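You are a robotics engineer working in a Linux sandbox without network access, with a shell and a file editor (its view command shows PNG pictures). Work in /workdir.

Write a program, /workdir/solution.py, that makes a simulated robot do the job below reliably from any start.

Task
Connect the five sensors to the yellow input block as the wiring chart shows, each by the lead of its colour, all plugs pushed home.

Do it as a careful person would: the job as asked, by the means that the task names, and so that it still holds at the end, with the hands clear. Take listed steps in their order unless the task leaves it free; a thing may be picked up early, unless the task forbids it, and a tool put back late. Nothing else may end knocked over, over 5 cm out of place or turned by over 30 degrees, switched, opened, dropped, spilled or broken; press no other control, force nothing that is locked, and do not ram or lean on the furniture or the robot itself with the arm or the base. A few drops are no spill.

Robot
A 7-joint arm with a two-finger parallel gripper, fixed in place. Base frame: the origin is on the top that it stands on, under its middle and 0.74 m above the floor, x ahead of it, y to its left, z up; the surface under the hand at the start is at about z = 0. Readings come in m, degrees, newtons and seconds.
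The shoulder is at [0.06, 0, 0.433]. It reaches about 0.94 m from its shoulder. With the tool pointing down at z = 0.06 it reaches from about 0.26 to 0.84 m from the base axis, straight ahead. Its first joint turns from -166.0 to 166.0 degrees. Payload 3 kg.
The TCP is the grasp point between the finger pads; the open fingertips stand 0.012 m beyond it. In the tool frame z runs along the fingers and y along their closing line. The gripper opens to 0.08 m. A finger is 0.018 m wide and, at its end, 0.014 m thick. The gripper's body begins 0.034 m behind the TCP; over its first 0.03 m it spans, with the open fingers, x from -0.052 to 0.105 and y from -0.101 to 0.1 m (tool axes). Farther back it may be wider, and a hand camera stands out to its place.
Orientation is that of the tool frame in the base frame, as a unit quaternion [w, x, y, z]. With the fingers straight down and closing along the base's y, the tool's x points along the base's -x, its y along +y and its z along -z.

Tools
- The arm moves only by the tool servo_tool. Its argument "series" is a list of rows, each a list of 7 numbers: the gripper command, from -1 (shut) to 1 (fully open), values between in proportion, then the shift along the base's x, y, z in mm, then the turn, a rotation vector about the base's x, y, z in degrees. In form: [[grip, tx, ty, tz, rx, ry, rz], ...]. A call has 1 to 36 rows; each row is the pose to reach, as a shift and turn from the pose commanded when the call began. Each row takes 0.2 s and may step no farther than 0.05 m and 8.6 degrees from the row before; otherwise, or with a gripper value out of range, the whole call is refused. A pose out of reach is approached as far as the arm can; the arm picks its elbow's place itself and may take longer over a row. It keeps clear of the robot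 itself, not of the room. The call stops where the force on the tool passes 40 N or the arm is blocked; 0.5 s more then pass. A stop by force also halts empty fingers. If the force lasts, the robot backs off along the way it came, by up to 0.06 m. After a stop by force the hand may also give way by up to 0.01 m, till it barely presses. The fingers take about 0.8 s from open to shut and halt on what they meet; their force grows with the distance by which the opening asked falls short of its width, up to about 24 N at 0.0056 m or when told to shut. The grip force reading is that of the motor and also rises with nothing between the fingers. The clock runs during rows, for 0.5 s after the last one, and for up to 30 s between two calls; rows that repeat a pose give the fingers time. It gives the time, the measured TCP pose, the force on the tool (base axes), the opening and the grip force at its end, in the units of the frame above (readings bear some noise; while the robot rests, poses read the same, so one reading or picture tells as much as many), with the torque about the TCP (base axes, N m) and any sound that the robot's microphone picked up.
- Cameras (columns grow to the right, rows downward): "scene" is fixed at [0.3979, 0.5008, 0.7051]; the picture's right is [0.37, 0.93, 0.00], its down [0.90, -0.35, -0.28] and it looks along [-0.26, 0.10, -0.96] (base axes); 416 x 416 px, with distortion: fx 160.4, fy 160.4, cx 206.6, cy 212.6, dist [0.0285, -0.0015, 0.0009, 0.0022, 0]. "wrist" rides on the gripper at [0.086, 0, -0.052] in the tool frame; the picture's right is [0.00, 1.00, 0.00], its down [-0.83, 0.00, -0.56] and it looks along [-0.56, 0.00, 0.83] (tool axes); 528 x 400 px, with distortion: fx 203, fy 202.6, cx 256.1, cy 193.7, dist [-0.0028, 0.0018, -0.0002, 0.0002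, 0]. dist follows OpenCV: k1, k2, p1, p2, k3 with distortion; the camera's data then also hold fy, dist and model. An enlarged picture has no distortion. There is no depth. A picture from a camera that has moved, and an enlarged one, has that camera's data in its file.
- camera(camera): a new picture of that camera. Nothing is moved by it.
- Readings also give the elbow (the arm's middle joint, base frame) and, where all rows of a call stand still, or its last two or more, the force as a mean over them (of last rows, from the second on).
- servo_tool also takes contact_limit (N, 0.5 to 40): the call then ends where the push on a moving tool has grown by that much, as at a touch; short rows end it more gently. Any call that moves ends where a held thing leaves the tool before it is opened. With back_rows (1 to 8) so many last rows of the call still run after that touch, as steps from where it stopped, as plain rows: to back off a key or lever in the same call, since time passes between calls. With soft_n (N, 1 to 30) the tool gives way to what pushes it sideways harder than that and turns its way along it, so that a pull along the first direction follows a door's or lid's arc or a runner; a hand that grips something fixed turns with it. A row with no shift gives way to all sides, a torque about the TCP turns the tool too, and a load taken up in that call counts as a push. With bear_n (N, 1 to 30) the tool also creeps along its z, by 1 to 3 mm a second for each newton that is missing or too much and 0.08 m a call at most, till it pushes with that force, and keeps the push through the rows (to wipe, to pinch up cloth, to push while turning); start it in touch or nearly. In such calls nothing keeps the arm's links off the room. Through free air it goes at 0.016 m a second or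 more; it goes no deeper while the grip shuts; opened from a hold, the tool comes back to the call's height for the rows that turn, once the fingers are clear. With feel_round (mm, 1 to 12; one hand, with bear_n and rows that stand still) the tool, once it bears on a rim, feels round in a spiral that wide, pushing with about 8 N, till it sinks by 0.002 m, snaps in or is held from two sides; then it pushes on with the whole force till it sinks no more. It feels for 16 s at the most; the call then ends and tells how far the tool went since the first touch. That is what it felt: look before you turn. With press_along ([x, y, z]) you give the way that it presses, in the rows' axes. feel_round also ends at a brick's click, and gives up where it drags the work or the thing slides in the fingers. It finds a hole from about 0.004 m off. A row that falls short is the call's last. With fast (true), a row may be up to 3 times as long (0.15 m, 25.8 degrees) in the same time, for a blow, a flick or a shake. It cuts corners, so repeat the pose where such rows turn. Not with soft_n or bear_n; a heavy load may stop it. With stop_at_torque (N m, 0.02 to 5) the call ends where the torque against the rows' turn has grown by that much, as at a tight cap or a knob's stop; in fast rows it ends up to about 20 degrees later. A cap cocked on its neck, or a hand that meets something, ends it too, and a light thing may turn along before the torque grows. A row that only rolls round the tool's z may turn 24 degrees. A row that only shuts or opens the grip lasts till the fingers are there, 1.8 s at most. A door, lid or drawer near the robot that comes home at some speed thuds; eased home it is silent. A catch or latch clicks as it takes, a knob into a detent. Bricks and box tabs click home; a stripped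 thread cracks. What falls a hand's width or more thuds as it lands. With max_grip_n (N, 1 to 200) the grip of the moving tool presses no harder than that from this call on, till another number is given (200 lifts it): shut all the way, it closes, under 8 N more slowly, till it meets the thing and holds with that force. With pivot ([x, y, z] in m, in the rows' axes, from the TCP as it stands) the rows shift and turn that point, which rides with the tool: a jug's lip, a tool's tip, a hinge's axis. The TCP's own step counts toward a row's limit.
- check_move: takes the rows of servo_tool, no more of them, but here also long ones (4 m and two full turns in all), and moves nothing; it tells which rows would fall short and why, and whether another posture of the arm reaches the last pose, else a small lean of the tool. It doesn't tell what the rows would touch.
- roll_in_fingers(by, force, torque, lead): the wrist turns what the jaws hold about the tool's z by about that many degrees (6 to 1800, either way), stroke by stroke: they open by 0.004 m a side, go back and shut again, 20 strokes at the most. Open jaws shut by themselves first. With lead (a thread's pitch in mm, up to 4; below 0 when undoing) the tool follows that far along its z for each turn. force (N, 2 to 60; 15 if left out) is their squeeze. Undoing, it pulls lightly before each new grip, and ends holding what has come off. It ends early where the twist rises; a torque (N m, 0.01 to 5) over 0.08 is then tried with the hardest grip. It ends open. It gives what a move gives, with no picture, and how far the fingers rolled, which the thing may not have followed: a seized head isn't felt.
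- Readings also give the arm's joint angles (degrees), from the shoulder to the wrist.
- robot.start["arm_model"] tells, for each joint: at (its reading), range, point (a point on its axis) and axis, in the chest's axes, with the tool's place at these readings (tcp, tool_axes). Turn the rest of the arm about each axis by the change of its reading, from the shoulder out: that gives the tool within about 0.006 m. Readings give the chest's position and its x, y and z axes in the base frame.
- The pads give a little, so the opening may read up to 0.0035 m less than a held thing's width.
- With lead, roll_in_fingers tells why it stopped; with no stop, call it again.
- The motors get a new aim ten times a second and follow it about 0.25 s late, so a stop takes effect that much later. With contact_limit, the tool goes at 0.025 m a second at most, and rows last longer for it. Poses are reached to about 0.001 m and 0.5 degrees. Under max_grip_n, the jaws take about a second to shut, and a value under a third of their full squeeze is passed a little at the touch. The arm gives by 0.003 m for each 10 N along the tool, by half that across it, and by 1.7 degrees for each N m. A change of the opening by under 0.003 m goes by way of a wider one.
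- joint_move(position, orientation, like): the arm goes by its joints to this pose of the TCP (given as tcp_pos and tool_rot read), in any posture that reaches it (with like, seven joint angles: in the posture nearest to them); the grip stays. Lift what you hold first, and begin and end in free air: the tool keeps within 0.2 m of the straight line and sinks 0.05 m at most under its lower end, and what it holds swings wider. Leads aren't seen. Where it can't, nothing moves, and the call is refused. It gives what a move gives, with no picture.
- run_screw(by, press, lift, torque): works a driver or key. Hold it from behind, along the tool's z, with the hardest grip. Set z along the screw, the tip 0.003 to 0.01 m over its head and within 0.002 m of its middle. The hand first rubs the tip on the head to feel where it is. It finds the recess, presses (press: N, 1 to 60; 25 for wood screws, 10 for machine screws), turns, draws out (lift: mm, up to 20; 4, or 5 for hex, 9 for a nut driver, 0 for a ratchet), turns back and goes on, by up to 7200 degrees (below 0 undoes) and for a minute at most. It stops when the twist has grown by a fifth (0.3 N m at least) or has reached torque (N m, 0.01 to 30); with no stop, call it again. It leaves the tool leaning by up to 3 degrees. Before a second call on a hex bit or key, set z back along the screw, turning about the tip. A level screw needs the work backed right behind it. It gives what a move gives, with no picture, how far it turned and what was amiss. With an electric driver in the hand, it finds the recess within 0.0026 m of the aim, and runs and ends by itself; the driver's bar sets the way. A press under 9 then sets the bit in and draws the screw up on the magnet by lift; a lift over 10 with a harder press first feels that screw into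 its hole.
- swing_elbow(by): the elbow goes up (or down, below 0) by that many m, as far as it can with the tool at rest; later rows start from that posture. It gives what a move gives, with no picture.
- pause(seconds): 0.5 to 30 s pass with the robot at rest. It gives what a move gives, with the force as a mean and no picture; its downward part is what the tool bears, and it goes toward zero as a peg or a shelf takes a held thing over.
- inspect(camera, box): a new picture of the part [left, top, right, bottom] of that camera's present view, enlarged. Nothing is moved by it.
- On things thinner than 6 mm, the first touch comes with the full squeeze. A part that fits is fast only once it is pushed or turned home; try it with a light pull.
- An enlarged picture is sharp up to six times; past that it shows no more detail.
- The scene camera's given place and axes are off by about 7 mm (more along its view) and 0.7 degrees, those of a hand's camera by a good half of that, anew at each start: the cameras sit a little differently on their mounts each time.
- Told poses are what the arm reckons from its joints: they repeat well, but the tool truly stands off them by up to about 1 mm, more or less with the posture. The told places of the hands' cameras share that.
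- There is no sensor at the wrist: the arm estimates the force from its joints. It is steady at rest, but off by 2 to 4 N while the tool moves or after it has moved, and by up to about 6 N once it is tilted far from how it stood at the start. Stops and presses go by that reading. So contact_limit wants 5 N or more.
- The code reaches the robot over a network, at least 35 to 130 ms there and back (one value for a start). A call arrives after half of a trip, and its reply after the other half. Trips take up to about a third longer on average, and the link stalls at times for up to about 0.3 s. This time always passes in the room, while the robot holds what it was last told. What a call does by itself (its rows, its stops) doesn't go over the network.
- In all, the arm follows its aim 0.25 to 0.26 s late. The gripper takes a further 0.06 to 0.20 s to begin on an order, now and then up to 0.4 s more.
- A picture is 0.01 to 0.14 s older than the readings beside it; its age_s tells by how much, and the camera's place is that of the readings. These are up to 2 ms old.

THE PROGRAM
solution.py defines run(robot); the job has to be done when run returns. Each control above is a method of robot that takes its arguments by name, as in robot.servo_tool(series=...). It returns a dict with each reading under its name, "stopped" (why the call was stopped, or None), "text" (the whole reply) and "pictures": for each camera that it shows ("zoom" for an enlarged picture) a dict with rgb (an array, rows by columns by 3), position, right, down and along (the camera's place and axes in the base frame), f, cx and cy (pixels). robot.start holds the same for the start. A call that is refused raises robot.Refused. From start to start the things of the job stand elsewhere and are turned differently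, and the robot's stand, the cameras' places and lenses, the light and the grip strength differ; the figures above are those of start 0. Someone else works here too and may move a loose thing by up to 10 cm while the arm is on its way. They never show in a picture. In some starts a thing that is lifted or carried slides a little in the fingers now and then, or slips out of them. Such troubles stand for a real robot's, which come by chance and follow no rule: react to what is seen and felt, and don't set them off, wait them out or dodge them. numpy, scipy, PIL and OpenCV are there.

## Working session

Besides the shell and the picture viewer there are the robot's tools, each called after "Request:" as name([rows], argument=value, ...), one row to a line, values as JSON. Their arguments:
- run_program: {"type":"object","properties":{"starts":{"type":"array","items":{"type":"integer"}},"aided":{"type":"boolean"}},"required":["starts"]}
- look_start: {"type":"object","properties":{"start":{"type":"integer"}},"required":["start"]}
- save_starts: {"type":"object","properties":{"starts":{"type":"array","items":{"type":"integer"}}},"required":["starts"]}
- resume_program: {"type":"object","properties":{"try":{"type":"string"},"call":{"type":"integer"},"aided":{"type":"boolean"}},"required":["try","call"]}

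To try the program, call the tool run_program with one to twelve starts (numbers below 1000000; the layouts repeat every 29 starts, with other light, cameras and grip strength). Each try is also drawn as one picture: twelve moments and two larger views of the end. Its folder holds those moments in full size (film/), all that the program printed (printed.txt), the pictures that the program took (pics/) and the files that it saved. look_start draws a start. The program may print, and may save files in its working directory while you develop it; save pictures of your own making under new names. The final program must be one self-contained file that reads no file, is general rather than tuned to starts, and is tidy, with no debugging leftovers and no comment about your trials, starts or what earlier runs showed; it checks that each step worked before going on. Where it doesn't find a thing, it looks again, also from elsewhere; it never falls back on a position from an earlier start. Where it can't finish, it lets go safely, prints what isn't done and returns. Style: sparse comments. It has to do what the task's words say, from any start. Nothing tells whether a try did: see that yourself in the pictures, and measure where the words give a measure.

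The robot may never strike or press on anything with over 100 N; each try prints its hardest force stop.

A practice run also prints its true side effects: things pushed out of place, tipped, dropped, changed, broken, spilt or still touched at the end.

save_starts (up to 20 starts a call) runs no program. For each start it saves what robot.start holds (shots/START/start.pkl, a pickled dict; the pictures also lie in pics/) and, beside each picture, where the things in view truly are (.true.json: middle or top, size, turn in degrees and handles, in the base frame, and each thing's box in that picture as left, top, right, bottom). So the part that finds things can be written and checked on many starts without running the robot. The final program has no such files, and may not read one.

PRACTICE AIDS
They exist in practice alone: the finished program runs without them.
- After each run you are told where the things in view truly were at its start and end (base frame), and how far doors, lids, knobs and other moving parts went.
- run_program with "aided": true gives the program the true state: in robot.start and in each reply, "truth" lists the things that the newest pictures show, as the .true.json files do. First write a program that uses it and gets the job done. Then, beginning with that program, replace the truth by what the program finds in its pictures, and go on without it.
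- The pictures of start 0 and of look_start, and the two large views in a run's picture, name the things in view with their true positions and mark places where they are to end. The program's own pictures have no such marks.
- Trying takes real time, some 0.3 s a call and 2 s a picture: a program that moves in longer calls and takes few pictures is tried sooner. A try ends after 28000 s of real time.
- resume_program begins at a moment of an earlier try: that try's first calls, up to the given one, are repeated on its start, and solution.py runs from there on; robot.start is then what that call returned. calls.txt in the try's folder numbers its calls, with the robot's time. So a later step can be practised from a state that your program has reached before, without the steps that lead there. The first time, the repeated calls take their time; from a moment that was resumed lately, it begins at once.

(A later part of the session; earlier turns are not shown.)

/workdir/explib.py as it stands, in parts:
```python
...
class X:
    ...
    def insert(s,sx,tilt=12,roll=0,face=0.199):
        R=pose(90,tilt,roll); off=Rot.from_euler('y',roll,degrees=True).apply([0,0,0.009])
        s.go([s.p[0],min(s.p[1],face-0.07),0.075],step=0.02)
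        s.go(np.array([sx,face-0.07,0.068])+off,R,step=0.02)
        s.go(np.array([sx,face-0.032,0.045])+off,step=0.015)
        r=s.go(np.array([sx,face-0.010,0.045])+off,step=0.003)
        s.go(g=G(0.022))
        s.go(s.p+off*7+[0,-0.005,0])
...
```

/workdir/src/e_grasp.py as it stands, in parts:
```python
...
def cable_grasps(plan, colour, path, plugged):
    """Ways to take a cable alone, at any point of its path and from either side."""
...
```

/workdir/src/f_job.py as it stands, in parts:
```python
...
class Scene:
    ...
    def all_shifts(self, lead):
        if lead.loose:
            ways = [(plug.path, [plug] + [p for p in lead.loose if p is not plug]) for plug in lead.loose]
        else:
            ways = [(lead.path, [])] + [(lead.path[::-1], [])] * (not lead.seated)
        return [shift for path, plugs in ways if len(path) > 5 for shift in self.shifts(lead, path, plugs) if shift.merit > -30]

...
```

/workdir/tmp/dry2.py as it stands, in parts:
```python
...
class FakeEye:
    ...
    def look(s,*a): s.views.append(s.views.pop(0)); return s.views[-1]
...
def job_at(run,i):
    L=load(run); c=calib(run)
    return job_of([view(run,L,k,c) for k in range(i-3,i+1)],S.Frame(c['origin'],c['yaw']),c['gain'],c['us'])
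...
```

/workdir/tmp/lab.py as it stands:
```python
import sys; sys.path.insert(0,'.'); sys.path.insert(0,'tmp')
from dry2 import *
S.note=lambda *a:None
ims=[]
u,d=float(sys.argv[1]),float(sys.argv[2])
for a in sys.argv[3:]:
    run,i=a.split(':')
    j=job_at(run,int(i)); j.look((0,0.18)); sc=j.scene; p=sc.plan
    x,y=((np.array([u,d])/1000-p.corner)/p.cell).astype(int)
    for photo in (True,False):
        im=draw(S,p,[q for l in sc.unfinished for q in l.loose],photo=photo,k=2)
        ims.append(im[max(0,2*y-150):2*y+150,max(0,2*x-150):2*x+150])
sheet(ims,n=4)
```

```bash
cd /workdir && cat nt.sh lk.py tmp/dry2.py tmp/scn.py src/dev.py; ./nt.sh 021_start6 200
```

```text
#!/bin/bash
# compact notes: ./nt.sh RUN [width]
sed -E 's/np\.float(64|32)//g; s/([0-9]\.[0-9]{1,4})[0-9]+/\1/g; s/[(),'"'"']//g; s/ +/ /g; s/\. / /g; s/\.\]/]/g; s/ tilt 0$//; s/ \[\] \[/ [/g' runs/$1/notes.txt | grep -v -E "^[0-9]+ (down|closed|miss|eased|close|merit|choices|carry|pushed \[ ?-?0|bore \[snap|unwind)|^stop" | cut -c1-${2:-150}
"""python3 lk.py RUN a b [cols]: all top views between calls a and b, with the action that followed"""
import sys,re
from looks import *
run=sys.argv[1]; a,b=int(sys.argv[2]),int(sys.argv[3]); L=load(run); c=calib(run)
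N=open(f'runs/{run}/notes.txt').read().split('\n'); ims=[]
for n,l in enumerate(N):
    w=l.split()
    if len(w)>1 and w[1]=='look' and a<=int(w[0])<=b:
        plan=plan_at(run,L,int(w[0]),c); im=draw(S,plan,photo=True).copy()
        px=lambda p:tuple(np.round((np.array(p)/1000-plan.corner)/plan.cell).astype(int).tolist())
        for m in N[n+1:]:
            v=m.split()
            if len(v)<2 or v[1]=='look': break
            pts=[[float(x) for x in t.split()] for t in re.findall(r'\[([-\d\. ]+)\]',m)]
            if v[1]=='drag' and len(pts)==2: cv2.arrowedLine(im,px(pts[0]),px(pts[1]),(255,0,255),2,tipLength=0.15)
            if v[1]=='pick': cv2.circle(im,px(pts[0]),20,(255,0,255),1)
            if v[1]=='hang': cv2.drawMarker(im,px(pts[1]),(255,0,255))
        im=im[90:540,70:770]
        ims.append(label(cv2.resize(im,None,fx=0.62,fy=0.62,interpolation=cv2.INTER_AREA),w[0]))
sheet(ims,n=int(sys.argv[4]) if len(sys.argv)>4 else 3)
import sys,time; sys.path.insert(0,'.')
import solution as S, numpy as np, pickle
from looks import *
S.note=lambda *a:print('   ',*a)
class FakeArm:
    reply={'joint angles':[0]*7}; aim=np.array([0.4,0,0.3])
    def follow(s,*a,**k): return True
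    travel=follow
    def unwind(s): pass
    def reaches(s,p): return True
class FakeEye:
    def __init__(s,views,gain): s.views=list(views); s.gain=gain
    def tool_place(s,*a): return None
    def look(s,*a): s.views.append(s.views.pop(0)); return s.views[-1]
def job_of(views,frame,gain,us):
    j=S.Job.__new__(S.Job); j.arm=FakeArm(); j.eye=FakeEye(views,gain); j.frame=frame; j.us=us
    j.wiring={'red':(0,6),'orange':(4,8),'yellow':(1,7),'blue':(2,9),'white':(3,5)}
    j.setbacks=dict.fromkeys(S.COLOURS,0); j.random=np.random.default_rng(0)
    j.connect=lambda lead,plug,grasp,socket,spot:print('    CONNECT',lead.colour,np.round(plug.at*1000),'gap',grasp.gap,'side',S.handedness(plug.path),socket,None if spot is None else np.round(spot*1000))
    j.move_lead=lambda lead,sh:print('    DRAG',lead.colour,sh.grasp.index,np.round(sh.grasp.at*1000),np.round(sh.to*1000),round(sh.lift,3),round(sh.merit,1))
    return j
def job_at(run,i):
    L=load(run); c=calib(run)
    return job_of([view(run,L,k,c) for k in range(i-3,i+1)],S.Frame(c['origin'],c['yaw']),c['gain'],c['us'])
if __name__=='__main__':
  if len(sys.argv)>1:
    for i in sys.argv[2:]:
        t=time.time(); j=job_at(sys.argv[1],int(i)); j.look((0,0.18)); j.step()
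  else:
    D=pickle.load(open('tmp/tops.pkl','rb'))
    for run,o in D.items():
        print(run); t=time.time()
        j=job_of([S.View(p,np.array(p['position']),o['error']) for p in o['pics']],S.Frame(o['origin'],o['yaw']),o['gain'],np.r_[-0.22+0.045*np.arange(5),0.04+0.035*np.arange(5)])
        S.note=lambda *a:None
        j.look((0,0.18)); j.step(); print('   ',round(time.time()-t,1))
import sys; sys.path.insert(0,'.'); sys.path.insert(0,'tmp')
from dry2 import *
S.note=lambda *a:None
ims=[]
for a in sys.argv[1:]:
    run,i=a.split(':')
    j=job_at(run,int(i)); j.look((0,0.18)); sc=j.scene; p=sc.plan
    im=draw(S,p,[q for l in sc.unfinished for q in l.loose],[q.path for l in sc.unfinished for q in l.loose],photo=True)
    edge=p.solid&~cv2.erode(p.solid.astype(np.uint8),np.ones((3,3))).astype(bool)
    im[edge]=(0,255,255)
    ims.append(label(im[110:480,150:790],a[4:]))
sheet(ims,n=2)


# ---- development only ----
import pickle as _pickle, time as _time, traceback as _tb
class _Rec:
    def __init__(s, robot):
        s._r = robot; s.start = robot.start; s.Refused = robot.Refused; s.log = [('start', {}, s._strip(robot.start), 0)]
    def _strip(s, r):
        r = dict(r); r['pictures'] = {k: {a: b for a, b in p.items() if a != 'rgb'} for k, p in r.get('pictures', {}).items()}
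        return r
    def __getattr__(s, name):
        def call(**kw):
            try:
                r = getattr(s._r, name)(**kw)
            except s.Refused as e:
                s.log.append((name, kw, str(e), _time.time())); raise
            s.log.append((name, kw, s._strip(r), _time.time()))
            return r
        return call
_run = run
_notes = []
def note(*a):
    _notes.append('%d %s' % (len(_rec.log) - 1, ' '.join(str(x) for x in a)))
def run(robot):
    global _rec
    _rec = _Rec(robot)
    try:
        _run(_rec)
    except Exception:
        print(_tb.format_exc()[-900:])
    _pickle.dump(_rec.log, open('log.pkl', 'wb'))
    open('notes.txt', 'w').write('\n'.join(_notes) + '\n')
24 look [r [94 76 18 54 89 17] o [-140 63 -4 -98 68 -6] y [-185 155 -7 -120 167 -19] b [158 116 17 199 103 17] w [-5 121 -27 -45 114 -28]]
25 pick red [54 89] 17 turn 0 gap 0.004
28 regrasp turn 0 gap 0.00
31 hang [101 140] spot [ 24 210] socket 0 side 1
40 pushed [-1.1 2.9 0.3] [-1.3 -7 2 ] 0.010
51 look [r [0] [67 184 -90] o [-140 63 -4 -99 68 -6] y [-186 156 -6 -120 167 -19] b [158 116 17 199 103 17] w [-5 121 -28 -45 114 -29]]
52 pick red [ 67 184] -90 turn 0 gap 0.00
55 regrasp turn 0 gap 0.00
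74 look [o [-99 68 -6 -140 64 -5] y [-185 156 -7 -120 167 -18] b [158 116 17 198 103 17] w [-5 122 -28 -45 115 -27]]
75 pick blue [158 116] 17 turn 0 gap 0.004
78 regrasp turn 0 gap 0.00
81 hang [205 140] spot [124 190] socket 2 side 1
90 pushed [snap] [-0.5 2.4 0 ] [-0.6 -6 1.6] 0.010
101 look [o [-99 68 -6] y [-185 156 -6 -120 167 -18] b [2] [138 194 -90] w [-5 122 -27 -45 115 -27]]
102 pick blue [138 194] -90 turn 0 gap 0.00
105 regrasp turn 0 gap 0.00
124 look [o [-141 64 -3 -99 68 -6] y [-186 156 -7 -120 167 -18] w [-6 122 -28 -46 115 -28]]
125 pick yellow [-186 156] -7 turn 0 gap 0.00
128 regrasp turn 0 gap 0.00
131 hang [-128 189] spot [ 79 190] socket 1 side 1
151 look [o [-136 67 -1 -99 68 -5] y [1] [100 182 -92] w [-6 122 -28 -45 114 -28]]
152 pick yellow [100 182] -92 turn 0 gap 0.00
155 regrasp turn 0 gap 0.00
174 look [o [-136 67 -2 -99 68 -5] w [-6 122 -27 -45 113 -29]]
175 drag white index 34 [-86 297] -56 to [-117 365] lift 0.0 merit 14.1
190 look [o [-136 67 -2 -99 76 -1] w [-28 196 -22 -80 180 -27]]
191 pick white [-80 180] -27 turn 0 gap 0.004
194 regrasp turn 0 gap 0.004
197 hang [-37 218] spot [169 190] socket 3 side 1
217 look [o [-120 78 10 -142 91 65] w [3] [189 201 -92]]
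218 pick white [189 201] -92 turn 0 gap 0.00
221 regrasp turn 0 gap 0.00
241 look [o [-119 77 9 -141 90 65]]
242 drag orange index 28 [-94 239] 14 to [-73 373] lift 0.0 merit 13.3
257 look [o [-115 210 22 -96 212 6]]
262 look [o [-115 210 22 -96 212 6]]
267 look [o [-114 210 22 -96 212 6]]
```

```bash
cd /workdir && ./nt.sh 021_start11 200; cat src/c_chart.py
```

```text
24 look [r [61 102 -5 103 105 -5] o [-119 105 19 -89 91 19] y [-159 167 8 -200 173 8] b [162 64 10 203 56 10] w [-36 92 -2 5 93 -4]]
25 pick blue [162 64] 10 turn 0 gap 0.004
28 regrasp turn 0 gap 0.004
31 hang [208 140] spot [164 190] socket 2 side 1
51 look [r [61 102 -5 103 105 -5] o [-88 91 19 -119 105 20] y [-159 167 8 -200 173 8] b [2] [145 201 -94] w [-35 92 -1 5 93 -4]]
52 pick blue [145 201] -94 turn 0 gap 0.00
55 regrasp turn 0 gap 0.00
74 look [r [103 105 -4] o [-118 104 18 -88 91 18] y [-159 168 8 -200 173 8] w [4 94 -4]]
75 pick yellow [-200 173] 8 turn 0 gap 0.00
78 regrasp turn 0 gap 0.00
81 hang [-156 190] spot [ 54 190] socket 1 side 1
101 look [r [103 105 -5] o [-118 104 19 -88 91 19] y [1] [31 188 -69] w [5 93 -4]]
102 pick yellow [ 31 188] -69 turn 0 gap 0.004
105 regrasp turn 0 gap 0.004
124 look [r [103 105 -4] o [-119 105 20 -89 91 19] w [4 93 -4]]
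125 pick red [103 105] -4 turn 10 gap 0.004
128 regrasp turn 10 gap 0.004
131 hang [ 64 220] spot [-204 155] socket 6 side -1
152 look [r [6] [-200 167 84] o [-119 105 20 -89 91 19] w [4 94 -3]]
153 pick red [-200 167] 84 turn 0 gap 0.00
156 regrasp turn 0 gap 0.00
176 look [o [-89 91 19 -119 105 20] w []]
177 drag orange index 24 [-75 242] 13 to [-95 329] lift 0.0 merit 11.9
192 look [o [-80 165 10 -116 187 4] w []]
193 pick orange [-116 187] 4 turn 0 gap 0.004
196 regrasp turn 0 gap 0.00
199 hang [-75 191] spot [214 190] socket 4 side 1
219 look [o [4] [171 217 -90] w []]
220 pick orange [171 217] -90 turn 0 gap 0.00
223 regrasp turn 0 gap 0.00
242 look [w []]
247 look [w []]
252 look [w []]
def lettering(ink, cell, heights, last_only=False):
    """The part of an ink image that its letters fill, at a fixed size; None if there are none."""
    ink = cv2.GaussianBlur(ink.astype(np.float32), (0, 0), 0.8)
    ground, full = np.percentile(ink, (30, 98))
    ink = (ink - ground) / max(full - ground, 0.03)
    stats = cv2.connectedComponentsWithStats((ink > 0.5).astype(np.uint8))[2][1:]
    letters = [(x, y, x + w, y + h) for x, y, w, h, _ in stats
               if heights[0] < h * cell < heights[1] and min(x, y) > 0 and x + w < ink.shape[1] and y + h < ink.shape[0]]
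    if not letters:
        return None
    letters = np.array(sorted(letters)[-1:] if last_only else letters)
    (left, top), (right, bottom) = letters[:, :2].min(0), letters[:, 2:].max(0)
    shape = cv2.resize(np.clip(ink[top:bottom, left:right], 0, 1), (20 if last_only else 80, 20), interpolation=cv2.INTER_AREA)
    shape = cv2.GaussianBlur(shape, (0, 0), 1.2)
    shape -= shape.mean()
    return shape / (np.linalg.norm(shape) + 1e-9)


def read_labels(rig):
    """The names on the sensors and the numbers on the block, socket by socket."""
    cell, labels = 0.00025, []
    for number, socket in enumerate(rig.sockets):
        is_input = number >= 5
        half, low = (0.014, 0.005) if is_input else (0.0185, 0.009)
        along, up = np.meshgrid(np.arange(-half, half, cell), np.arange(0.0305, low, -cell))
        grey = rig.fronts[is_input].sample(socket + along[..., None] * rig.frame.axes[0] + up[..., None] * UP)[0][..., :2].mean(-1)
        labels.append(lettering(-grey, cell, (0.009, 0.022), True) if is_input else lettering(grey, cell, (0.003, 0.011)))
    return labels[:5], labels[5:]


def pair_up(printed, labels):
    """For each printed word, the label that reads the same; None if that is in doubt."""
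    if any(shape is None for shape in printed + labels):
        return None
    likeness = np.array([[(a * b).sum() for b in labels] for a in printed])
    order = linear_sum_assignment(-likeness)[1]
    own = likeness[range(5), order]
    swapped = likeness[:, order] + likeness[:, order].T - own[:, None] - own[None, :]
    return order if own.min() > 0.4 and swapped[~np.eye(5, dtype=bool)].max() < -0.15 else None


def chart_rows(rgb, cell):
    """For each colour, the middle of its bar in the flattened chart; and half a bar as a vector."""
    bars, halves = {}, []
    for colour in HUES:
        contours = cv2.findContours(has_hue(rgb, colour).astype(np.uint8), cv2.RETR_EXTERNAL, cv2.CHAIN_APPROX_NONE)[0]
        for middle, size, angle in map(cv2.minAreaRect, contours):
            if 0.12 < max(size) * cell < 0.26 and 0.003 < min(size) * cell < 0.014:
                direction = heading(angle if size[0] > size[1] else angle + 90)[:2]
                bars[colour] = np.array(middle)
                halves.append(direction * np.sign(direction[0]) * max(size) / 2)
    if len(bars) != 4 or len(halves) != 4:
        return None
    half = np.median(halves, axis=0)
    known = np.array(sorted(bars.values(), key=lambda middle: middle[1]))
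    gaps = np.diff(known, axis=0)
    wide = gaps[:, 1].argmax()
    if gaps[wide, 1] > 1.5 * gaps[:, 1].min():
        bars['white'] = known[wide] + gaps[wide] / 2
        return bars, half

    def outlined(middle):
        along, across = np.meshgrid(np.linspace(-0.95, 0.95, 80), np.arange(-0.008, 0.008, cell) / cell)
        strip = ndimage.map_coordinates(rgb.mean(-1), [middle[1] + along * half[1] + across, middle[0] + along * half[0]])
        return np.diff(np.median(strip, axis=1)).std()

    bars['white'] = max((known[0] - gaps[0], known[-1] + gaps[-1]), key=outlined)
    return bars, half


def read_chart(view, rig, labels):
    """For each colour, its (sensor, input) sockets, and the paper's colour; None if it cannot be read."""
    cell = 0.0005
    u, z = np.meshgrid(np.arange(-0.36, 0.36, cell), np.arange(0.31, 0.03, -cell))
    rgb, seen = view.sample(rig.frame.point(u, -0.09 - 0.2 * z, z))
    rgb[~seen] = 0
    rows = chart_rows(rgb, cell)
    if rows is None:
        return None
    bars, half = rows
    right, scale = half / np.linalg.norm(half), np.linalg.norm(half)
    up = np.array([right[1], -right[0]])

    def strip(middle, start, end):
        along, across = np.meshgrid(np.arange(start * scale, end * scale), np.arange(0.29 * scale, -0.10 * scale, -1))
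        at = (middle + along[..., None] * right + across[..., None] * up).astype(np.float32)
        return cv2.remap(rgb, at[..., 0], at[..., 1], cv2.INTER_LINEAR)

    names = [strip(bars[colour], -2.6, -1.05) for colour in COLOURS]
    numbers = [strip(bars[colour], 1.05, 1.9) for colour in COLOURS]
    sensors = pair_up([lettering(-s.mean(-1), cell, (0.008, 0.026)) for s in names], labels[0])
    inputs = pair_up([lettering(-s.mean(-1), cell, (0.008, 0.026), True) for s in numbers], labels[1])
    if sensors is None or inputs is None:
        return None
    paper = np.median(np.concatenate(numbers).reshape(-1, 3), axis=0)
    return {colour: (int(a), int(b) + 5) for colour, a, b in zip(COLOURS, sensors, inputs)}, paper


def learn_wiring(arm, eye, rig):
    frame = rig.frame
    for attempt, (u, d, z) in enumerate([(0, 0.20, 0.34), (0.08, 0.17, 0.35), (-0.06, 0.24, 0.36), (0, 0.15, 0.33)]):
        if attempt:
            for row, sockets in enumerate((rig.sockets[:5], rig.sockets[5:])):
                middle = frame.local(sockets[2])[0]
                arm.move(*eye.tool_place(frame.point(middle + 0.03, 0.25 - 0.015 * attempt, 0.14), (frame.yaw, 28, 0)), hold=1)
                rig.fronts[row] = eye.look(frame.box((middle - 0.115, middle + 0.115), (0,), (0.03, 0.08)))
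        arm.move(*eye.tool_place(frame.point(u, d, z), (frame.yaw, 35, 0)), hold=1)
        width = 0.34 if attempt else 0.25
        reading = read_chart(eye.look(frame.box((-width, width), (-0.12,), (0.05, 0.28))), rig, read_labels(rig))
        if reading is not None:
            wiring, paper = reading
            eye.gain = (paper.mean() / paper).astype(np.float32)
            return wiring
    raise Stuck('the chart could not be read')
```

```bash
cd /workdir && python3 tmp/scn.py 021_start6:241 021_start6:257 021_start11:176 021_start11:242
```

```text
(no output)
```

View /workdir/tmp/a.png

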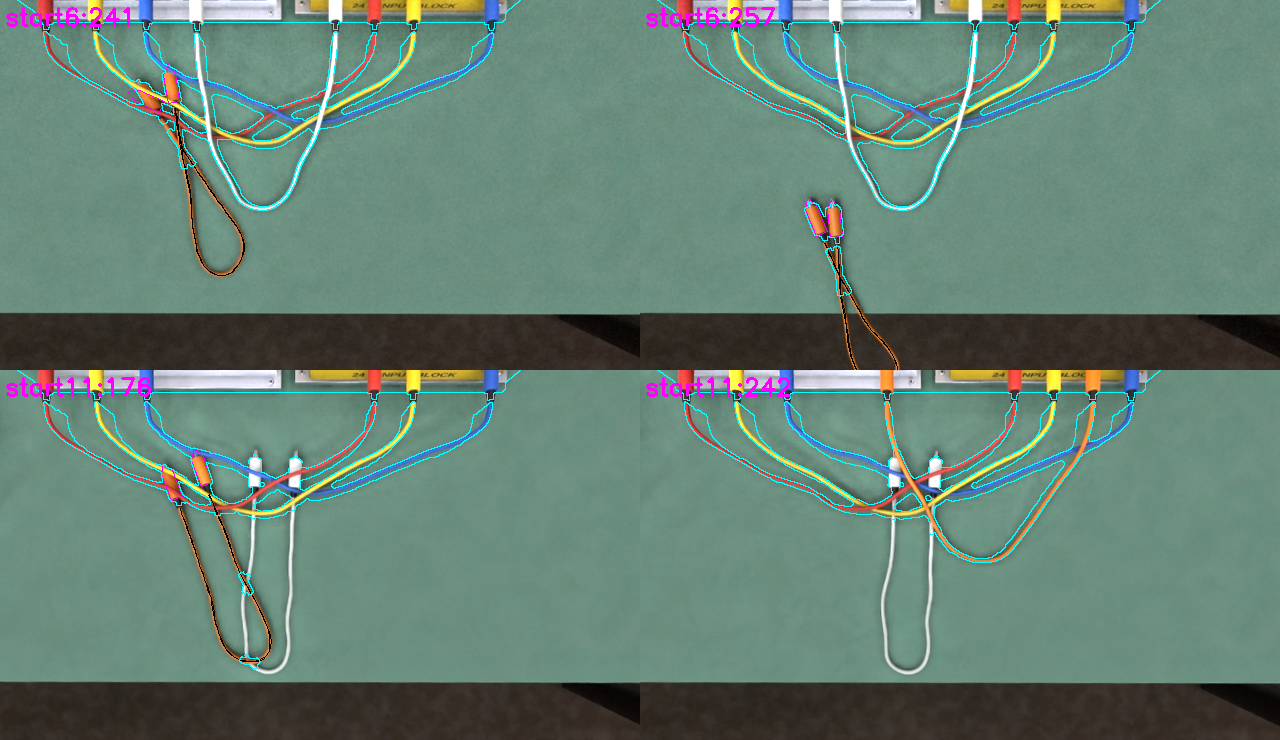

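```bash
cd /workdir && cat > tmp/d11.py <<'E'
import sys; sys.path.insert(0,'.'); sys.path.insert(0,'tmp')
from dry2 import *
S.note=lambda *a:None
for run,i in (('021_start11',242),('021_start11',176),('021_start6',257)):
    j=job_at(run,i); j.look((0,0.18)); sc=j.scene; p=sc.plan
    print(run,i,'edge',p.edge)
    for l in sc.unfinished:
        print(l.colour,len(l.loose), None if l.path is None else (len(l.path), np.round(l.path[::8]*1000).tolist()))
        for path in ([q.path for q in l.loose] or [l.path]):
            if path is None: continue
            print('  grasps',[(g.index,round(g.merit,1)) for g in S.cable_grasps(p,l.colour,path,sc.plugged)])
        print('  shifts',[(s.grasp.index,round(s.merit,1)) for s in sc.all_shifts(l)])
E
python3 tmp/d11.py; python3 tmp/lab.py -0.02 0.2 021_start11:242
```

```text
021_start11 242 edge 0.3030000000000004
white 0 (35, [[429.0, -121.0], [457.0, -94.0], [448.0, -58.0], [432.0, -79.0], [451.0, -114.0]])
  grasps []
  shifts []
021_start11 176 edge 0.3020000000000004
orange 2 (75, [[-81.0, 113.0], [-66.0, 150.0], [-53.0, 188.0], [-34.0, 223.0], [-21.0, 261.0], [-47.0, 280.0], [-72.0, 252.0], [-81.0, 213.0], [-94.0, 175.0], [-107.0, 137.0]])
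  grasps [(8, np.float64(0.8)), (8, np.float64(0.1)), (9, np.float64(1.4)), (9, np.float64(0.6)), (10, np.float64(0.9)), (10, np.float64(0.1)), (47, np.float64(0.7)), (47, np.float64(1.5)), (48, np.float64(1.8)), (48, np.float64(2.6)), (49, np.float64(1.8)), (49, np.float64(2.6)), (50, np.float64(1.9)), (50, np.float64(2.7)), (51, np.float64(1.9)), (51, np.float64(2.8)), (52, np.float64(1.9)), (52, np.float64(2.8)), (53, np.float64(1.9)), (53, np.float64(2.8)), (54, np.float64(1.9)), (54, np.float64(2.8)), (55, np.float64(1.9)), (55, np.float64(2.8)), (56, np.float64(1.9)), (56, np.float64(2.8)), (57, np.float64(1.9)), (57, np.float64(2.7)), (58, np.float64(1.9)), (58, np.float64(2.7)), (59, np.float64(2.0)), (59, np.float64(2.8)), (60, np.float64(2.0)), (60, np.float64(2.8)), (61, np.float64(2.0)), (61, np.float64(2.8)), (62, np.float64(1.9)), (62, np.float64(2.7)), (63, np.float64(1.9)), (63, np.float64(2.7)), (64, np.float64(1.9)), (64, np.float64(2.7)), (65, np.float64(1.9)), (65, np.float64(2.7)), (66, np.float64(1.9)), (66, np.float64(2.7)), (67, np.float64(1.9)), (67, np.float64(2.7)), (68, np.float64(1.9)), (68, np.float64(2.7)), (69, np.float64(2.7)), (70, np.float64(1.2))]
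  grasps [(4, np.float64(1.0)), (5, np.float64(2.7)), (6, np.float64(2.7)), (6, np.float64(1.9)), (7, np.float64(2.7)), (7, np.float64(1.9)), (8, np.float64(2.7)), (8, np.float64(1.9)), (9, np.float64(2.8)), (9, np.float64(2.0)), (10, np.float64(2.7)), (10, np.float64(1.9)), (11, np.float64(2.8)), (11, np.float64(2.0)), (12, np.float64(2.7)), (12, np.float64(1.9)), (13, np.float64(2.8)), (13, np.float64(2.0)), (14, np.float64(2.7)), (14, np.float64(1.9)), (15, np.float64(2.7)), (15, np.float64(2.0)), (16, np.float64(2.8)), (16, np.float64(2.0)), (17, np.float64(2.8)), (17, np.float64(2.0)), (18, np.float64(2.7)), (18, np.float64(1.9)), (19, np.float64(2.8)), (19, np.float64(1.9)), (20, np.float64(2.8)), (20, np.float64(1.9)), (21, np.float64(2.8)), (21, np.float64(1.9)), (22, np.float64(2.8)), (22, np.float64(1.9)), (23, np.float64(2.8)), (23, np.float64(1.9)), (24, np.float64(2.8)), (24, np.float64(1.9)), (25, np.float64(2.6)), (25, np.float64(1.8)), (26, np.float64(2.2)), (26, np.float64(1.4)), (27, np.float64(1.4)), (27, np.float64(0.6)), (64, np.float64(0.2)), (64, np.float64(1.0)), (65, np.float64(1.1)), (65, np.float64(1.9)), (66, np.float64(0.4)), (66, np.float64(1.2))]
  shifts [(8, np.float64(2.6)), (8, np.float64(1.8)), (10, np.float64(2.1)), (10, np.float64(1.3)), (4, np.float64(8.1)), (6, np.float64(9.4)), (6, np.float64(8.6)), (8, np.float64(8.9)), (8, np.float64(8.1)), (10, np.float64(8.5)), (10, np.float64(7.7)), (12, np.float64(8.2)), (12, np.float64(7.4)), (14, np.float64(7.9)), (14, np.float64(7.1)), (16, np.float64(7.4)), (16, np.float64(6.6)), (18, np.float64(7.0)), (18, np.float64(6.2)), (20, np.float64(11.4)), (20, np.float64(10.5)), (22, np.float64(11.6)), (22, np.float64(10.7)), (24, np.float64(11.9)), (24, np.float64(11.0)), (26, np.float64(11.5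)), (26, np.float64(10.7))]
white 0 (34, [[432.0, -120.0], [458.0, -93.0], [444.0, -57.0], [434.0, -83.0], [455.0, -116.0]])
  grasps []
  shifts []
021_start6 257 edge 0.3040000000000004
orange 2 (67, [[-106.0, 232.0], [-89.0, 269.0], [-70.0, 303.0], [-45.0, 335.0], [-38.0, 370.0], [-72.0, 363.0], [-84.0, 325.0], [-90.0, 285.0], [-93.0, 245.0]])
  grasps []
  grasps []
  shifts []
```

```bash
cd /workdir && ./nt.sh 021_start3 170 | grep -v -E "regrasp|pushed|bore" | head -90
```

```text
24 look [r [43 87 10 81 98 3] o [-79 62 2 -121 63 2] y [-160 57 8 -203 63 8] b [135 64 -5 177 64 -5] w [-42 100 3 0 98 3]]
25 pick blue [135 64] -5 turn 0 gap 0.00
31 hang [175 140] spot [154 175] socket 2 side 1
51 look [r [42 88 9 81 98 3] o [-79 63 1 -121 63 2] y [-161 58 8 -203 63 8] b [2] [142 190 -87] w [-42 100 3 0 98 3]]
52 pick blue [142 190] -87 turn 0 gap 0.00
74 look [r [42 87 9] o [-79 63 1] y [-161 58 8 -203 63 8] w [-43 100 4 0 98 3]]
75 pick yellow [-203 63] 8 turn -10 gap 0.00 tilt 15
79 no room from close
85 look [r [43 87 9] o [-79 63 1] y [-161 58 8 -202 64 8] w [-42 101 3 0 98 4]]
86 pick yellow [-202 64] 8 turn 0 gap 0.00 tilt 15
92 hang [-157 140] spot [ 54 220] socket 1 side 1
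96 travel short None [ -3 8 11 142 -154 -33 70]
97 failed None 0.010
109 look [r [42 87 8] o [-79 62 1 -121 63 1] y [-203 62 4 -161 51 5] w [-42 100 3 0 98 3]]
110 pick yellow [-203 62] 4 turn 0 gap 0.00 tilt 15
116 hang [-159 140] spot [ 54 220] socket 1 side 1
120 travel short None [ -19 6 28 142 -157 -33 77]
121 failed None 0.010
132 look [r [43 87 9] o [-79 62 1 -121 63 1] y [-161 48 0 -203 60 0] w [-42 100 3 0 97 4]]
133 pick yellow [-203 60] 0 turn 0 gap 0.00 tilt 15
139 hang [-161 140] spot [ 54 220] socket 1 side 1
143 travel short None [ 5 5 3 143 -152 -33 75]
144 failed None 0.010
155 look [r [42 87 9] o [-79 63 1 -121 64 1] y [-164 46 -2 -202 58 -4] w [-42 100 4 0 98 3]]
156 pick yellow [-202 58] -4 turn 0 gap 0.00 tilt 15
162 hang [-164 140] spot [ 54 220] socket 1 side 1
166 travel short None [ 17 4 -10 144 -151 -33 76]
167 failed None 0.010
178 look [r [43 88 9] o [-79 63 2 -121 64 1] y [-165 45 -3 -202 56 -8] w [-42 100 4 0 98 3]]
179 pick yellow [-202 56] -8 turn 0 gap 0.00 tilt 15
185 hang [-167 140] spot [ 54 220] socket 1 side 1
189 travel short None [ -5 2 13 144 -154 -33 82]
190 failed None 0.010
201 look [r [43 87 9] o [-79 62 1 -121 63 1] y [-202 54 -12 -167 44 -6] w [-42 100 3 0 98 4]]
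202 drag red index 34 [ 51 279] 31 to [ 56 384] lift 0.0 merit 14.3
217 look [r [41 194 3 90 208 4] o [-79 63 1 -121 63 1] y [-203 54 -12 -167 44 -6] w [-42 100 4 0 98 3]]
218 pick red [ 41 194] 3 turn 0 gap 0.00
224 hang [ 92 233] spot [ 9 220] socket 0 side 1
246 look [r [0] [75 123 -68] o [-79 62 1 -121 63 1] y [-203 54 -12 -167 44 -6] w [-42 100 4 0 98 4]]
247 drag red index 14 [-14 154] 107 to [-19 184] lift 0.1 merit 13.5
262 look [r [0] [68 155 -78] o [-78 63 2 -121 64 1] y [-202 54 -12 -167 44 -7] w [-42 101 4 0 98 5]]
263 pick red [ 68 155] -78 turn 0 gap 0.00
285 look [o [-79 63 1 -121 63 1] y [-167 44 -6 -203 54 -12] w [-42 100 3]]
286 drag orange index 40 [-107 254] 54 to [-124 372] lift 0.0 merit 14.3
301 look [o [-80 186 -2 -135 185 -4] y [-167 44 -6 -203 54 -12] w [-42 100 4]]
302 pick orange [-135 185] -4 turn 0 gap 0.00
308 hang [-82 212] spot [214 190] socket 4 side 1
329 look [o [4] [171 220 -91] y [-167 44 -7 -202 54 -12] w []]
330 pick orange [171 220] -91 turn 0 gap 0.00
352 look [y [-167 44 -6 -203 54 -13] w [-42 100 4]]
353 drag white index 36 [-15 296] 69 to [ -1 400] lift 0.0 merit 12.2
368 look [y [-167 44 -7 -202 54 -12] w [15 210 10 -46 212 4]]
369 pick white [-46 212] 4 turn 0 gap 0.00
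375 hang [ 19 233] spot [184 190] socket 3 side 1
395 look [y [-167 44 -6 -202 54 -13] w [3] [191 205 -93]]
396 pick white [191 205] -93 turn 0 gap 0.00
419 look [y [-167 44 -6 -202 54 -13]]
420 drag yellow index 26 [-172 197] 4 to [-108 316] lift 0.0 merit 10.0
424 not grasped 0.015 1.9
433 look [y [-168 44 -6 -203 54 -11]]
434 drag yellow index 28 [-171 207] -176 to [-105 325] lift 0.0 merit 9.3
452 look [y [-183 166 14 -144 167 18]]
453 pick yellow [-144 167] 18 turn 0 gap 0.00
459 hang [-178 190] spot [-139 205] socket 7 side -1
479 look [y [7] [-116 228 94]]
480 pick yellow [-116 228] 94 turn 0 gap 0.004
502 look []
504 gaps [-0.1 -0.1 -0.2 1.1 0 ]
506 gaps [0.5 0.5 0.5 0.4 0.3]
506 press again 3
521 look []
523 gaps [-0.1 -0.1 -0.2 0.9 0.1]
525 gaps [0.6 0.7 0.6 0.5 0.4]
```

```bash
cd /workdir && grep -E "^(8[5-9]|9[0-9]|10[0-9]) " runs/021_start3/notes.txt | cut -c1-200; cat calls.py; python3 calls.py 021_start3 86 110; python3 calls.py 021_start3 420 428; cat tmp/fk.py | head -40
```

```text
85 look [('r', [], [(43, 87, 9)]), ('o', [], [(-79, 63, 1)]), ('y', [], [(-161, 58, 8), (-202, 64, 8)]), ('w', [], [(-42, 101, 3), (0, 98, 4)])]
85 choices [(np.float64(-6.0), 'y', True), (np.float64(-6.7), 'y', True), (np.float64(-12.2), 'r', False), (np.float64(-13.4), 'y', False), (np.float64(-17.4), 'o', False), (np.float64(-17.4), 'w', Fa
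86 pick yellow [-202.   64.] 8 turn 0 gap 0.001 tilt 15
88 close [ 2.  -1.2] 0.1 1.58
89 regrasp turn 0 gap 0.001 tilt 15
91 down 0.7 F 0.6
92 closed 0.0106
92 hang [-157.  140.] spot [ 54. 220.] socket 1 side 1
93 unwind [   3.   26.    2.  143. -129.  -19.   37.]
95 unwind farther False
96 travel short None [  -3.    8.   11.  142. -154.  -33.   70.]
97 failed None 0.0106
102 unwind [   1.   26.   -3.  139. -137.  -24.   39.]
104 unwind farther True
109 look [('r', [], [(42, 87, 8)]), ('o', [], [(-79, 62, 1), (-121, 63, 1)]), ('y', [], [(-203, 62, 4), (-161, 51, 5)]), ('w', [], [(-42, 100, 3), (0, 98, 3)])]
109 choices [(np.float64(-7.8), 'y', True), (np.float64(-13.7), 'r', False), (np.float64(-15.4), 'y', False), (np.float64(-15.9), 'o', False), (np.float64(-17.4), 'w', False)]
import sys,numpy as np
from replay import load
L=load(sys.argv[1]); a,b=(int(sys.argv[2]),int(sys.argv[3])) if len(sys.argv)>3 else (0,100000)
skip=('time','tcp_pos','tool_rot','contact_f','wrist_t','opening','grip_f','joint','elbow','chest','mean f','stops so')
for i,(n,kw,r,t) in enumerate(L):
    if not a<=i<=b: continue
    if isinstance(r,str): print(i,n,'REFUSED',r[:200]); continue
    if 'tcp_pos' in r:
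        ex=[l[:200] for l in r['text'].split('\n') if not l.startswith(skip)] if i else ''
        print(i,n[:5],r['time'],np.round(np.array(r['tcp_pos'])*1000,1).tolist(),'F',r['contact_force'],'o',r['opening'],np.round(r['joint angles']).astype(int).tolist(),ex or '')
    elif n=='check_move' and 'would fall short' in r: print(i,n,r['text'][:200])
87 servo 102.8 [265.0, 129.0, 75.9] F [0.3, 0.6, -1.1] o 0.0279 [-2, 29, 14, 156, -127, 8, 40] 
90 servo 104.3 [266.8, 128.9, 27.4] F [1.7, -0.6, -0.7] o 0.024 [-29, 50, 26, 148, -153, 11, 45] 
91 servo 105.9 [266.0, 128.2, 15.6] F [0.4, -0.6, -0.1] o 0.024 [-33, 54, 27, 147, -149, 14, 36] 
92 servo 106.9 [266.0, 128.2, 15.6] F [0.6, -0.4, -0.3] o 0.0106 [-33, 54, 27, 147, -149, 14, 36] 
93 servo 109.0 [359.5, 148.2, 140.5] F [1.1, -0.7, -1.1] o 0.0106 [3, 26, 2, 143, -129, -19, 37] 
94 joint_move REFUSED it found no way there; nothing moved
95 joint_move REFUSED it found no way there; nothing moved
96 servo 110.8 [356.3, 130.1, 256.8] F [1.5, -0.1, -0.5] o 0.0106 [-3, 8, 11, 142, -154, -33, 70] ['out of reach, approached as far as the arm can: row 5 (row 5: joint 6 at its end (1 is at the shoulder); short by 0.006 m and 0.0 degrees)']
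97 joint_move REFUSED it found no way there; nothing moved
98 servo 113.8 [265.7, 127.4, 26.4] F [-0.2, -0.8, 0.0] o 0.0106 [-34, 52, 28, 149, -146, 13, 34] 
99 servo 114.7 [265.7, 127.4, 26.5] F [-0.1, -0.7, -0.1] o 0.0295 [-34, 52, 28, 149, -146, 13, 34] 
100 servo 115.7 [265.4, 127.7, 49.1] F [1.0, -0.3, -1.2] o 0.0295 [-35, 47, 29, 152, -144, 11, 34] 
101 servo 116.8 [265.4, 127.7, 48.9] F [0.9, -0.6, -1.0] o 0.0444 [-35, 47, 29, 152, -144, 11, 34] 
102 servo 118.4 [381.9, 94.7, 150.4] F [-0.2, 0.2, -1.2] o 0.0444 [1, 26, -3, 139, -137, -24, 39] 
103 joint_move REFUSED it found no way there; nothing moved
104 joint 123.1 [469.7, 120.7, 190.5] F [1.2, -0.6, -2.0] o 0.0444 [-11, 11, 26, 150, 30, 21, -112] 
105 servo 124.8 [465.5, 83.0, 306.4] F [0.4, 0.5, -0.8] o 0.0295 [-4, -9, 22, 148, -22, 48, -57] 
421 servo 527.2 [294.0, 3.2, 75.1] F [0.4, -0.6, 0.3] o 0.0156 [20, 33, -24, 173, -30, -26, -67] 
423 servo 529.1 [294.2, 3.0, 24.8] F [-0.3, -1.0, 0.4] o 0.0156 [10, 45, -11, 167, -15, -33, -79] 
424 servo 530.8 [294.0, 2.8, 14.9] F [-0.1, -0.5, -0.2] o 0.0156 [-2, 47, 2, 166, 3, -33, -96] 
425 servo 531.7 [294.0, 2.8, 14.9] F [-0.2, -0.6, -0.1] o 0.0156 [-2, 47, 2, 166, 3, -33, -96] 
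426 servo 532.8 [293.9, 3.1, 34.8] F [0.5, -0.6, -0.3] o 0.0156 [-2, 42, 2, 169, 3, -31, -96] 
427 servo 534.0 [293.8, 3.1, 34.7] F [0.6, -0.5, 0.1] o 0.0447 [-2, 42, 2, 169, 3, -31, -96] 
428 servo 535.9 [396.6, 5.0, 150.7] F [-0.6, -0.7, -0.2] o 0.0447 [25, 10, -18, 165, 25, 7, -111] 
import sys; sys.path.insert(0,'.')
import numpy as np, solution as S
from replay import load
from scipy.spatial.transform import Rotation as R
from scipy.optimize import least_squares
st=load('018_start5')[0][2]; M=st['arm_model']
chest=np.array(st['chest position'])
def fk(q,points=False):
    rot=R.identity(); t=np.zeros(3); P=[]
    for at,pt,axis,a in zip(M['at'],M['point'],M['axis'],q):
        ax=rot.apply(axis); p=rot.apply(pt)+t; P.append(p+chest)
        r=R.from_rotvec(np.array(ax)/np.linalg.norm(ax)*np.radians(a-at))
        t=r.apply(t-p)+p; rot=r*rot
    out=rot.apply(M['tcp'])+t+chest, rot*R.from_matrix(np.array(M['tool_axes']).T)
    return (*out,np.array(P)) if points else out
def ik(p,angles,like):
    want=S.attitude(*angles)
    def res(q):
        a,r=fk(q); return np.r_[(a-p)*1000,(r*want.inv()).as_rotvec(degrees=True)*5,q[2]*0.2]
    f=least_squares(res,np.array(like,float)); return f.x,np.abs(f.fun[:6]).max()
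if __name__=='__main__':
    print(fk([-37, 11, 20, 167, -65, 4, -48])[0])
    for tilt in (0,15):
      for z in (0.05,0.1,0.14,0.2,0.26,0.32,0.4,0.47):
        print(tilt,z,[tuple(np.round(ik(np.array([0.06+r,0.0,z]),(90,tilt,0),[0,10,0,140,0,30,-90])[0][[3,4,5]]).astype(int).tolist()) for r in (0.24,0.27,0.30,0.33,0.36,0.40)])
```

```bash
cd /workdir && cat explib.py | head -30; cat build.sh; head -5 runs/021_start3/calls.txt; sed -n 90,97p runs/021_start3/calls.txt | cut -c1-200
cat > solution.py <<'E'
import numpy as np
from scipy.spatial.transform import Rotation
def run(robot):
    r=robot.start
    print(r['tcp_pos'],r['joint angles'],r['opening'])
    p=np.array(r['tcp_pos']); q=r['tool_rot']; S=np.array([0.06,0,0])
    out=(p-S)*(1,1,0); out/=np.linalg.norm(out)
    az=np.degrees(np.arctan2(out[1],out[0]))
    for dr,dz in ((0.04,0.0),(0.1,0.04),(0.0,0.1),(0.06,0.1),(0.12,0.1),(0.18,0.04),(0.18,0.12),(0.1,0.2),(0,0.2)):
      for like in ([az,10,0,140,0,30,az-135-8],None):
        t=p+out*dr+np.array([0,0,dz])
        try:
            kw={} if like is None else {'like':[float(c) for c in like]}
            if like is None: continue
            a=robot.joint_move(position=[float(c) for c in t],orientation=q,**kw)
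            print(dr,dz,'ok',a['joint angles'],a['opening'],a['text'][:100]); return
        except robot.Refused as e:
            print(dr,dz,e)
E
```

```text
import numpy as np, pickle, time
from scipy.spatial.transform import Rotation as Rot

def rot_of(r):
    w,x,y,z = r['tool_rot']
    return Rot.from_quat([x,y,z,w])
def pose(yaw,tilt=0,roll=0):
    return Rot.from_euler('z', yaw, degrees=True)*Rot.from_euler('x', roll, degrees=True)*Rot.from_euler('y', -tilt, degrees=True)*Rot.from_quat([0,1,0,0])
def G(w): return w/0.04-1
class X:
    def __init__(s,robot):
        s.r=robot; s.p=np.array(robot.start['tcp_pos']); s.R=rot_of(robot.start); s.g=1; s.log=[]
    def show(s,r,tag='',v=False):
        extra=[l[:110] for l in r['text'].split('\n') if not l.startswith(('time','tcp_pos','tool_rot','contact_f','wrist_t','opening','grip_f','joint','elbow','chest','mean f','stops so'))]
        if extra or v: print(len(s.log),tag,r['time'],np.round(np.array(r['tcp_pos'])*1000,1),'F',r['contact_force'],'o',r['opening'],extra)
        s.log.append(r)
    def go(s,p=None,R=None,g=None,step=0.04,hold=0,v=False,**kw):
        p=s.p if p is None else np.array(p,float); R=s.R if R is None else R
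        if g is not None: s.g=g
        d=np.array(p)-s.p; rv=(R*s.R.inv()).as_rotvec(degrees=True)
        n=int(max(1,np.ceil(np.linalg.norm(d)/step),np.ceil(np.linalg.norm(rv)/8)))
        rows=[[s.g,*(d*1000*k/n),*(rv*k/n)] for k in range(1,n+1)]
        rows+=[rows[-1]]*hold
        rows=[[float(v) for v in r] for r in rows]
        r=s.r.servo_tool(series=rows,**kw)
        s.p=np.array(p); s.R=R
        if r['stopped'] or 'bear_n' in kw or 'out of reach' in r['text']: s.p=np.array(r['tcp_pos']); s.R=rot_of(r)
        s.show(r,'go',v)
        return r
    def cam(s,c='wrist'):
#!/bin/bash
cd /workdir
cat src/[a-h]_*.py ${1:-} src/dev.py > solution.py
1 1.2 s servo_tool
2 1.2 s inspect
3 4.4 s servo_tool
4 6.3 s servo_tool
5 6.4 s inspect
90 104.3 s servo_tool
91 105.9 s servo_tool
92 106.9 s servo_tool
93 109.0 s servo_tool
94 110.8 s servo_tool
95 113.8 s servo_tool
96 114.7 s servo_tool
97 115.7 s servo_tool
```

Request:
resume_program(try="021_start3", call=93)

```text
start 3: the program ran to its end; ended at 109 s after 9 calls; force stops 0; side effects: yellow lead a is still touched; picture: runs/022_start3/film.png
truly, at the start (base frame, m): red lead middle [0.534, -0.006, 0.002]; red plug middle [0.508, 0.112, 0.006], turned 10.0 degrees; red plug middle [0.547, 0.102, 0.006], turned 3.0 degrees; yellow lead middle [0.3, 0.026, 0.002]; yellow plug middle [0.305, 0.141, 0.006], turned 8.0 degrees; blue lead middle [0.613, 0.022, 0.002]; blue plug middle [0.6, 0.135, 0.006], turned -4.0 degrees; blue plug middle [0.642, 0.135, 0.006], turned -6.0 degrees; white lead middle [0.452, -0.013, 0.002]; white plug middle [0.423, 0.1, 0.006], turned 4.0 degrees; white plug middle [0.465, 0.102, 0.006], turned 4.0 degrees; orange lead middle [0.368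, 0.023, 0.002]; orange plug middle [0.345, 0.136, 0.006], turned 1.0 degrees; orange plug middle [0.387, 0.137, 0.006], turned 1.0 degrees
truly, at the end (base frame, m): red lead middle [0.534, -0.006, 0.002]; red plug middle [0.508, 0.112, 0.006], turned 9.0 degrees; red plug middle [0.547, 0.102, 0.006], turned 3.0 degrees; yellow lead middle [0.365, 0.049, 0.057]; yellow plug middle [0.358, 0.155, 0.13], turned 8.0 degrees; yellow plug middle [0.312, 0.147, 0.006], turned 30.0 degrees; blue lead middle [0.49, 0.116, 0.028]; blue plug middle [0.335, 0.186, 0.045], turned 1.0 degrees; white lead middle [0.452, -0.013, 0.002]; white plug middle [0.423, 0.1, 0.006], turned 4.0 degrees; white plug middle [0.465, 0.102, 0.006], turned 4.0 degrees; orange lead middle [0.368, 0.023, 0.002]; orange plug middle [0.345, 0.136, 0.006], turned 1.0 degrees; orange plug middle [0.387, 0.137, 0.006], turned 1.0 degrees; wiring chart middle [0.45, 0.332, 0.145], turned 0.0 degrees
[0.3596, 0.1483, 0.1405] [3.4, 25.8, 1.8, 142.7, -128.6, -18.7, 37.3] 0.0106
0.04 0.0 it found no way there; nothing moved
0.1 0.04 it found no way there; nothing moved
0.0 0.1 it found no way there; nothing moved
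0.06 0.1 it found no way there; nothing moved
0.12 0.1 it found no way there; nothing moved
0.18 0.04 it found no way there; nothing moved
0.18 0.12 it found no way there; nothing moved
0.1 0.2 it found no way there; nothing moved
0 0.2 it found no way there; nothing moved
```

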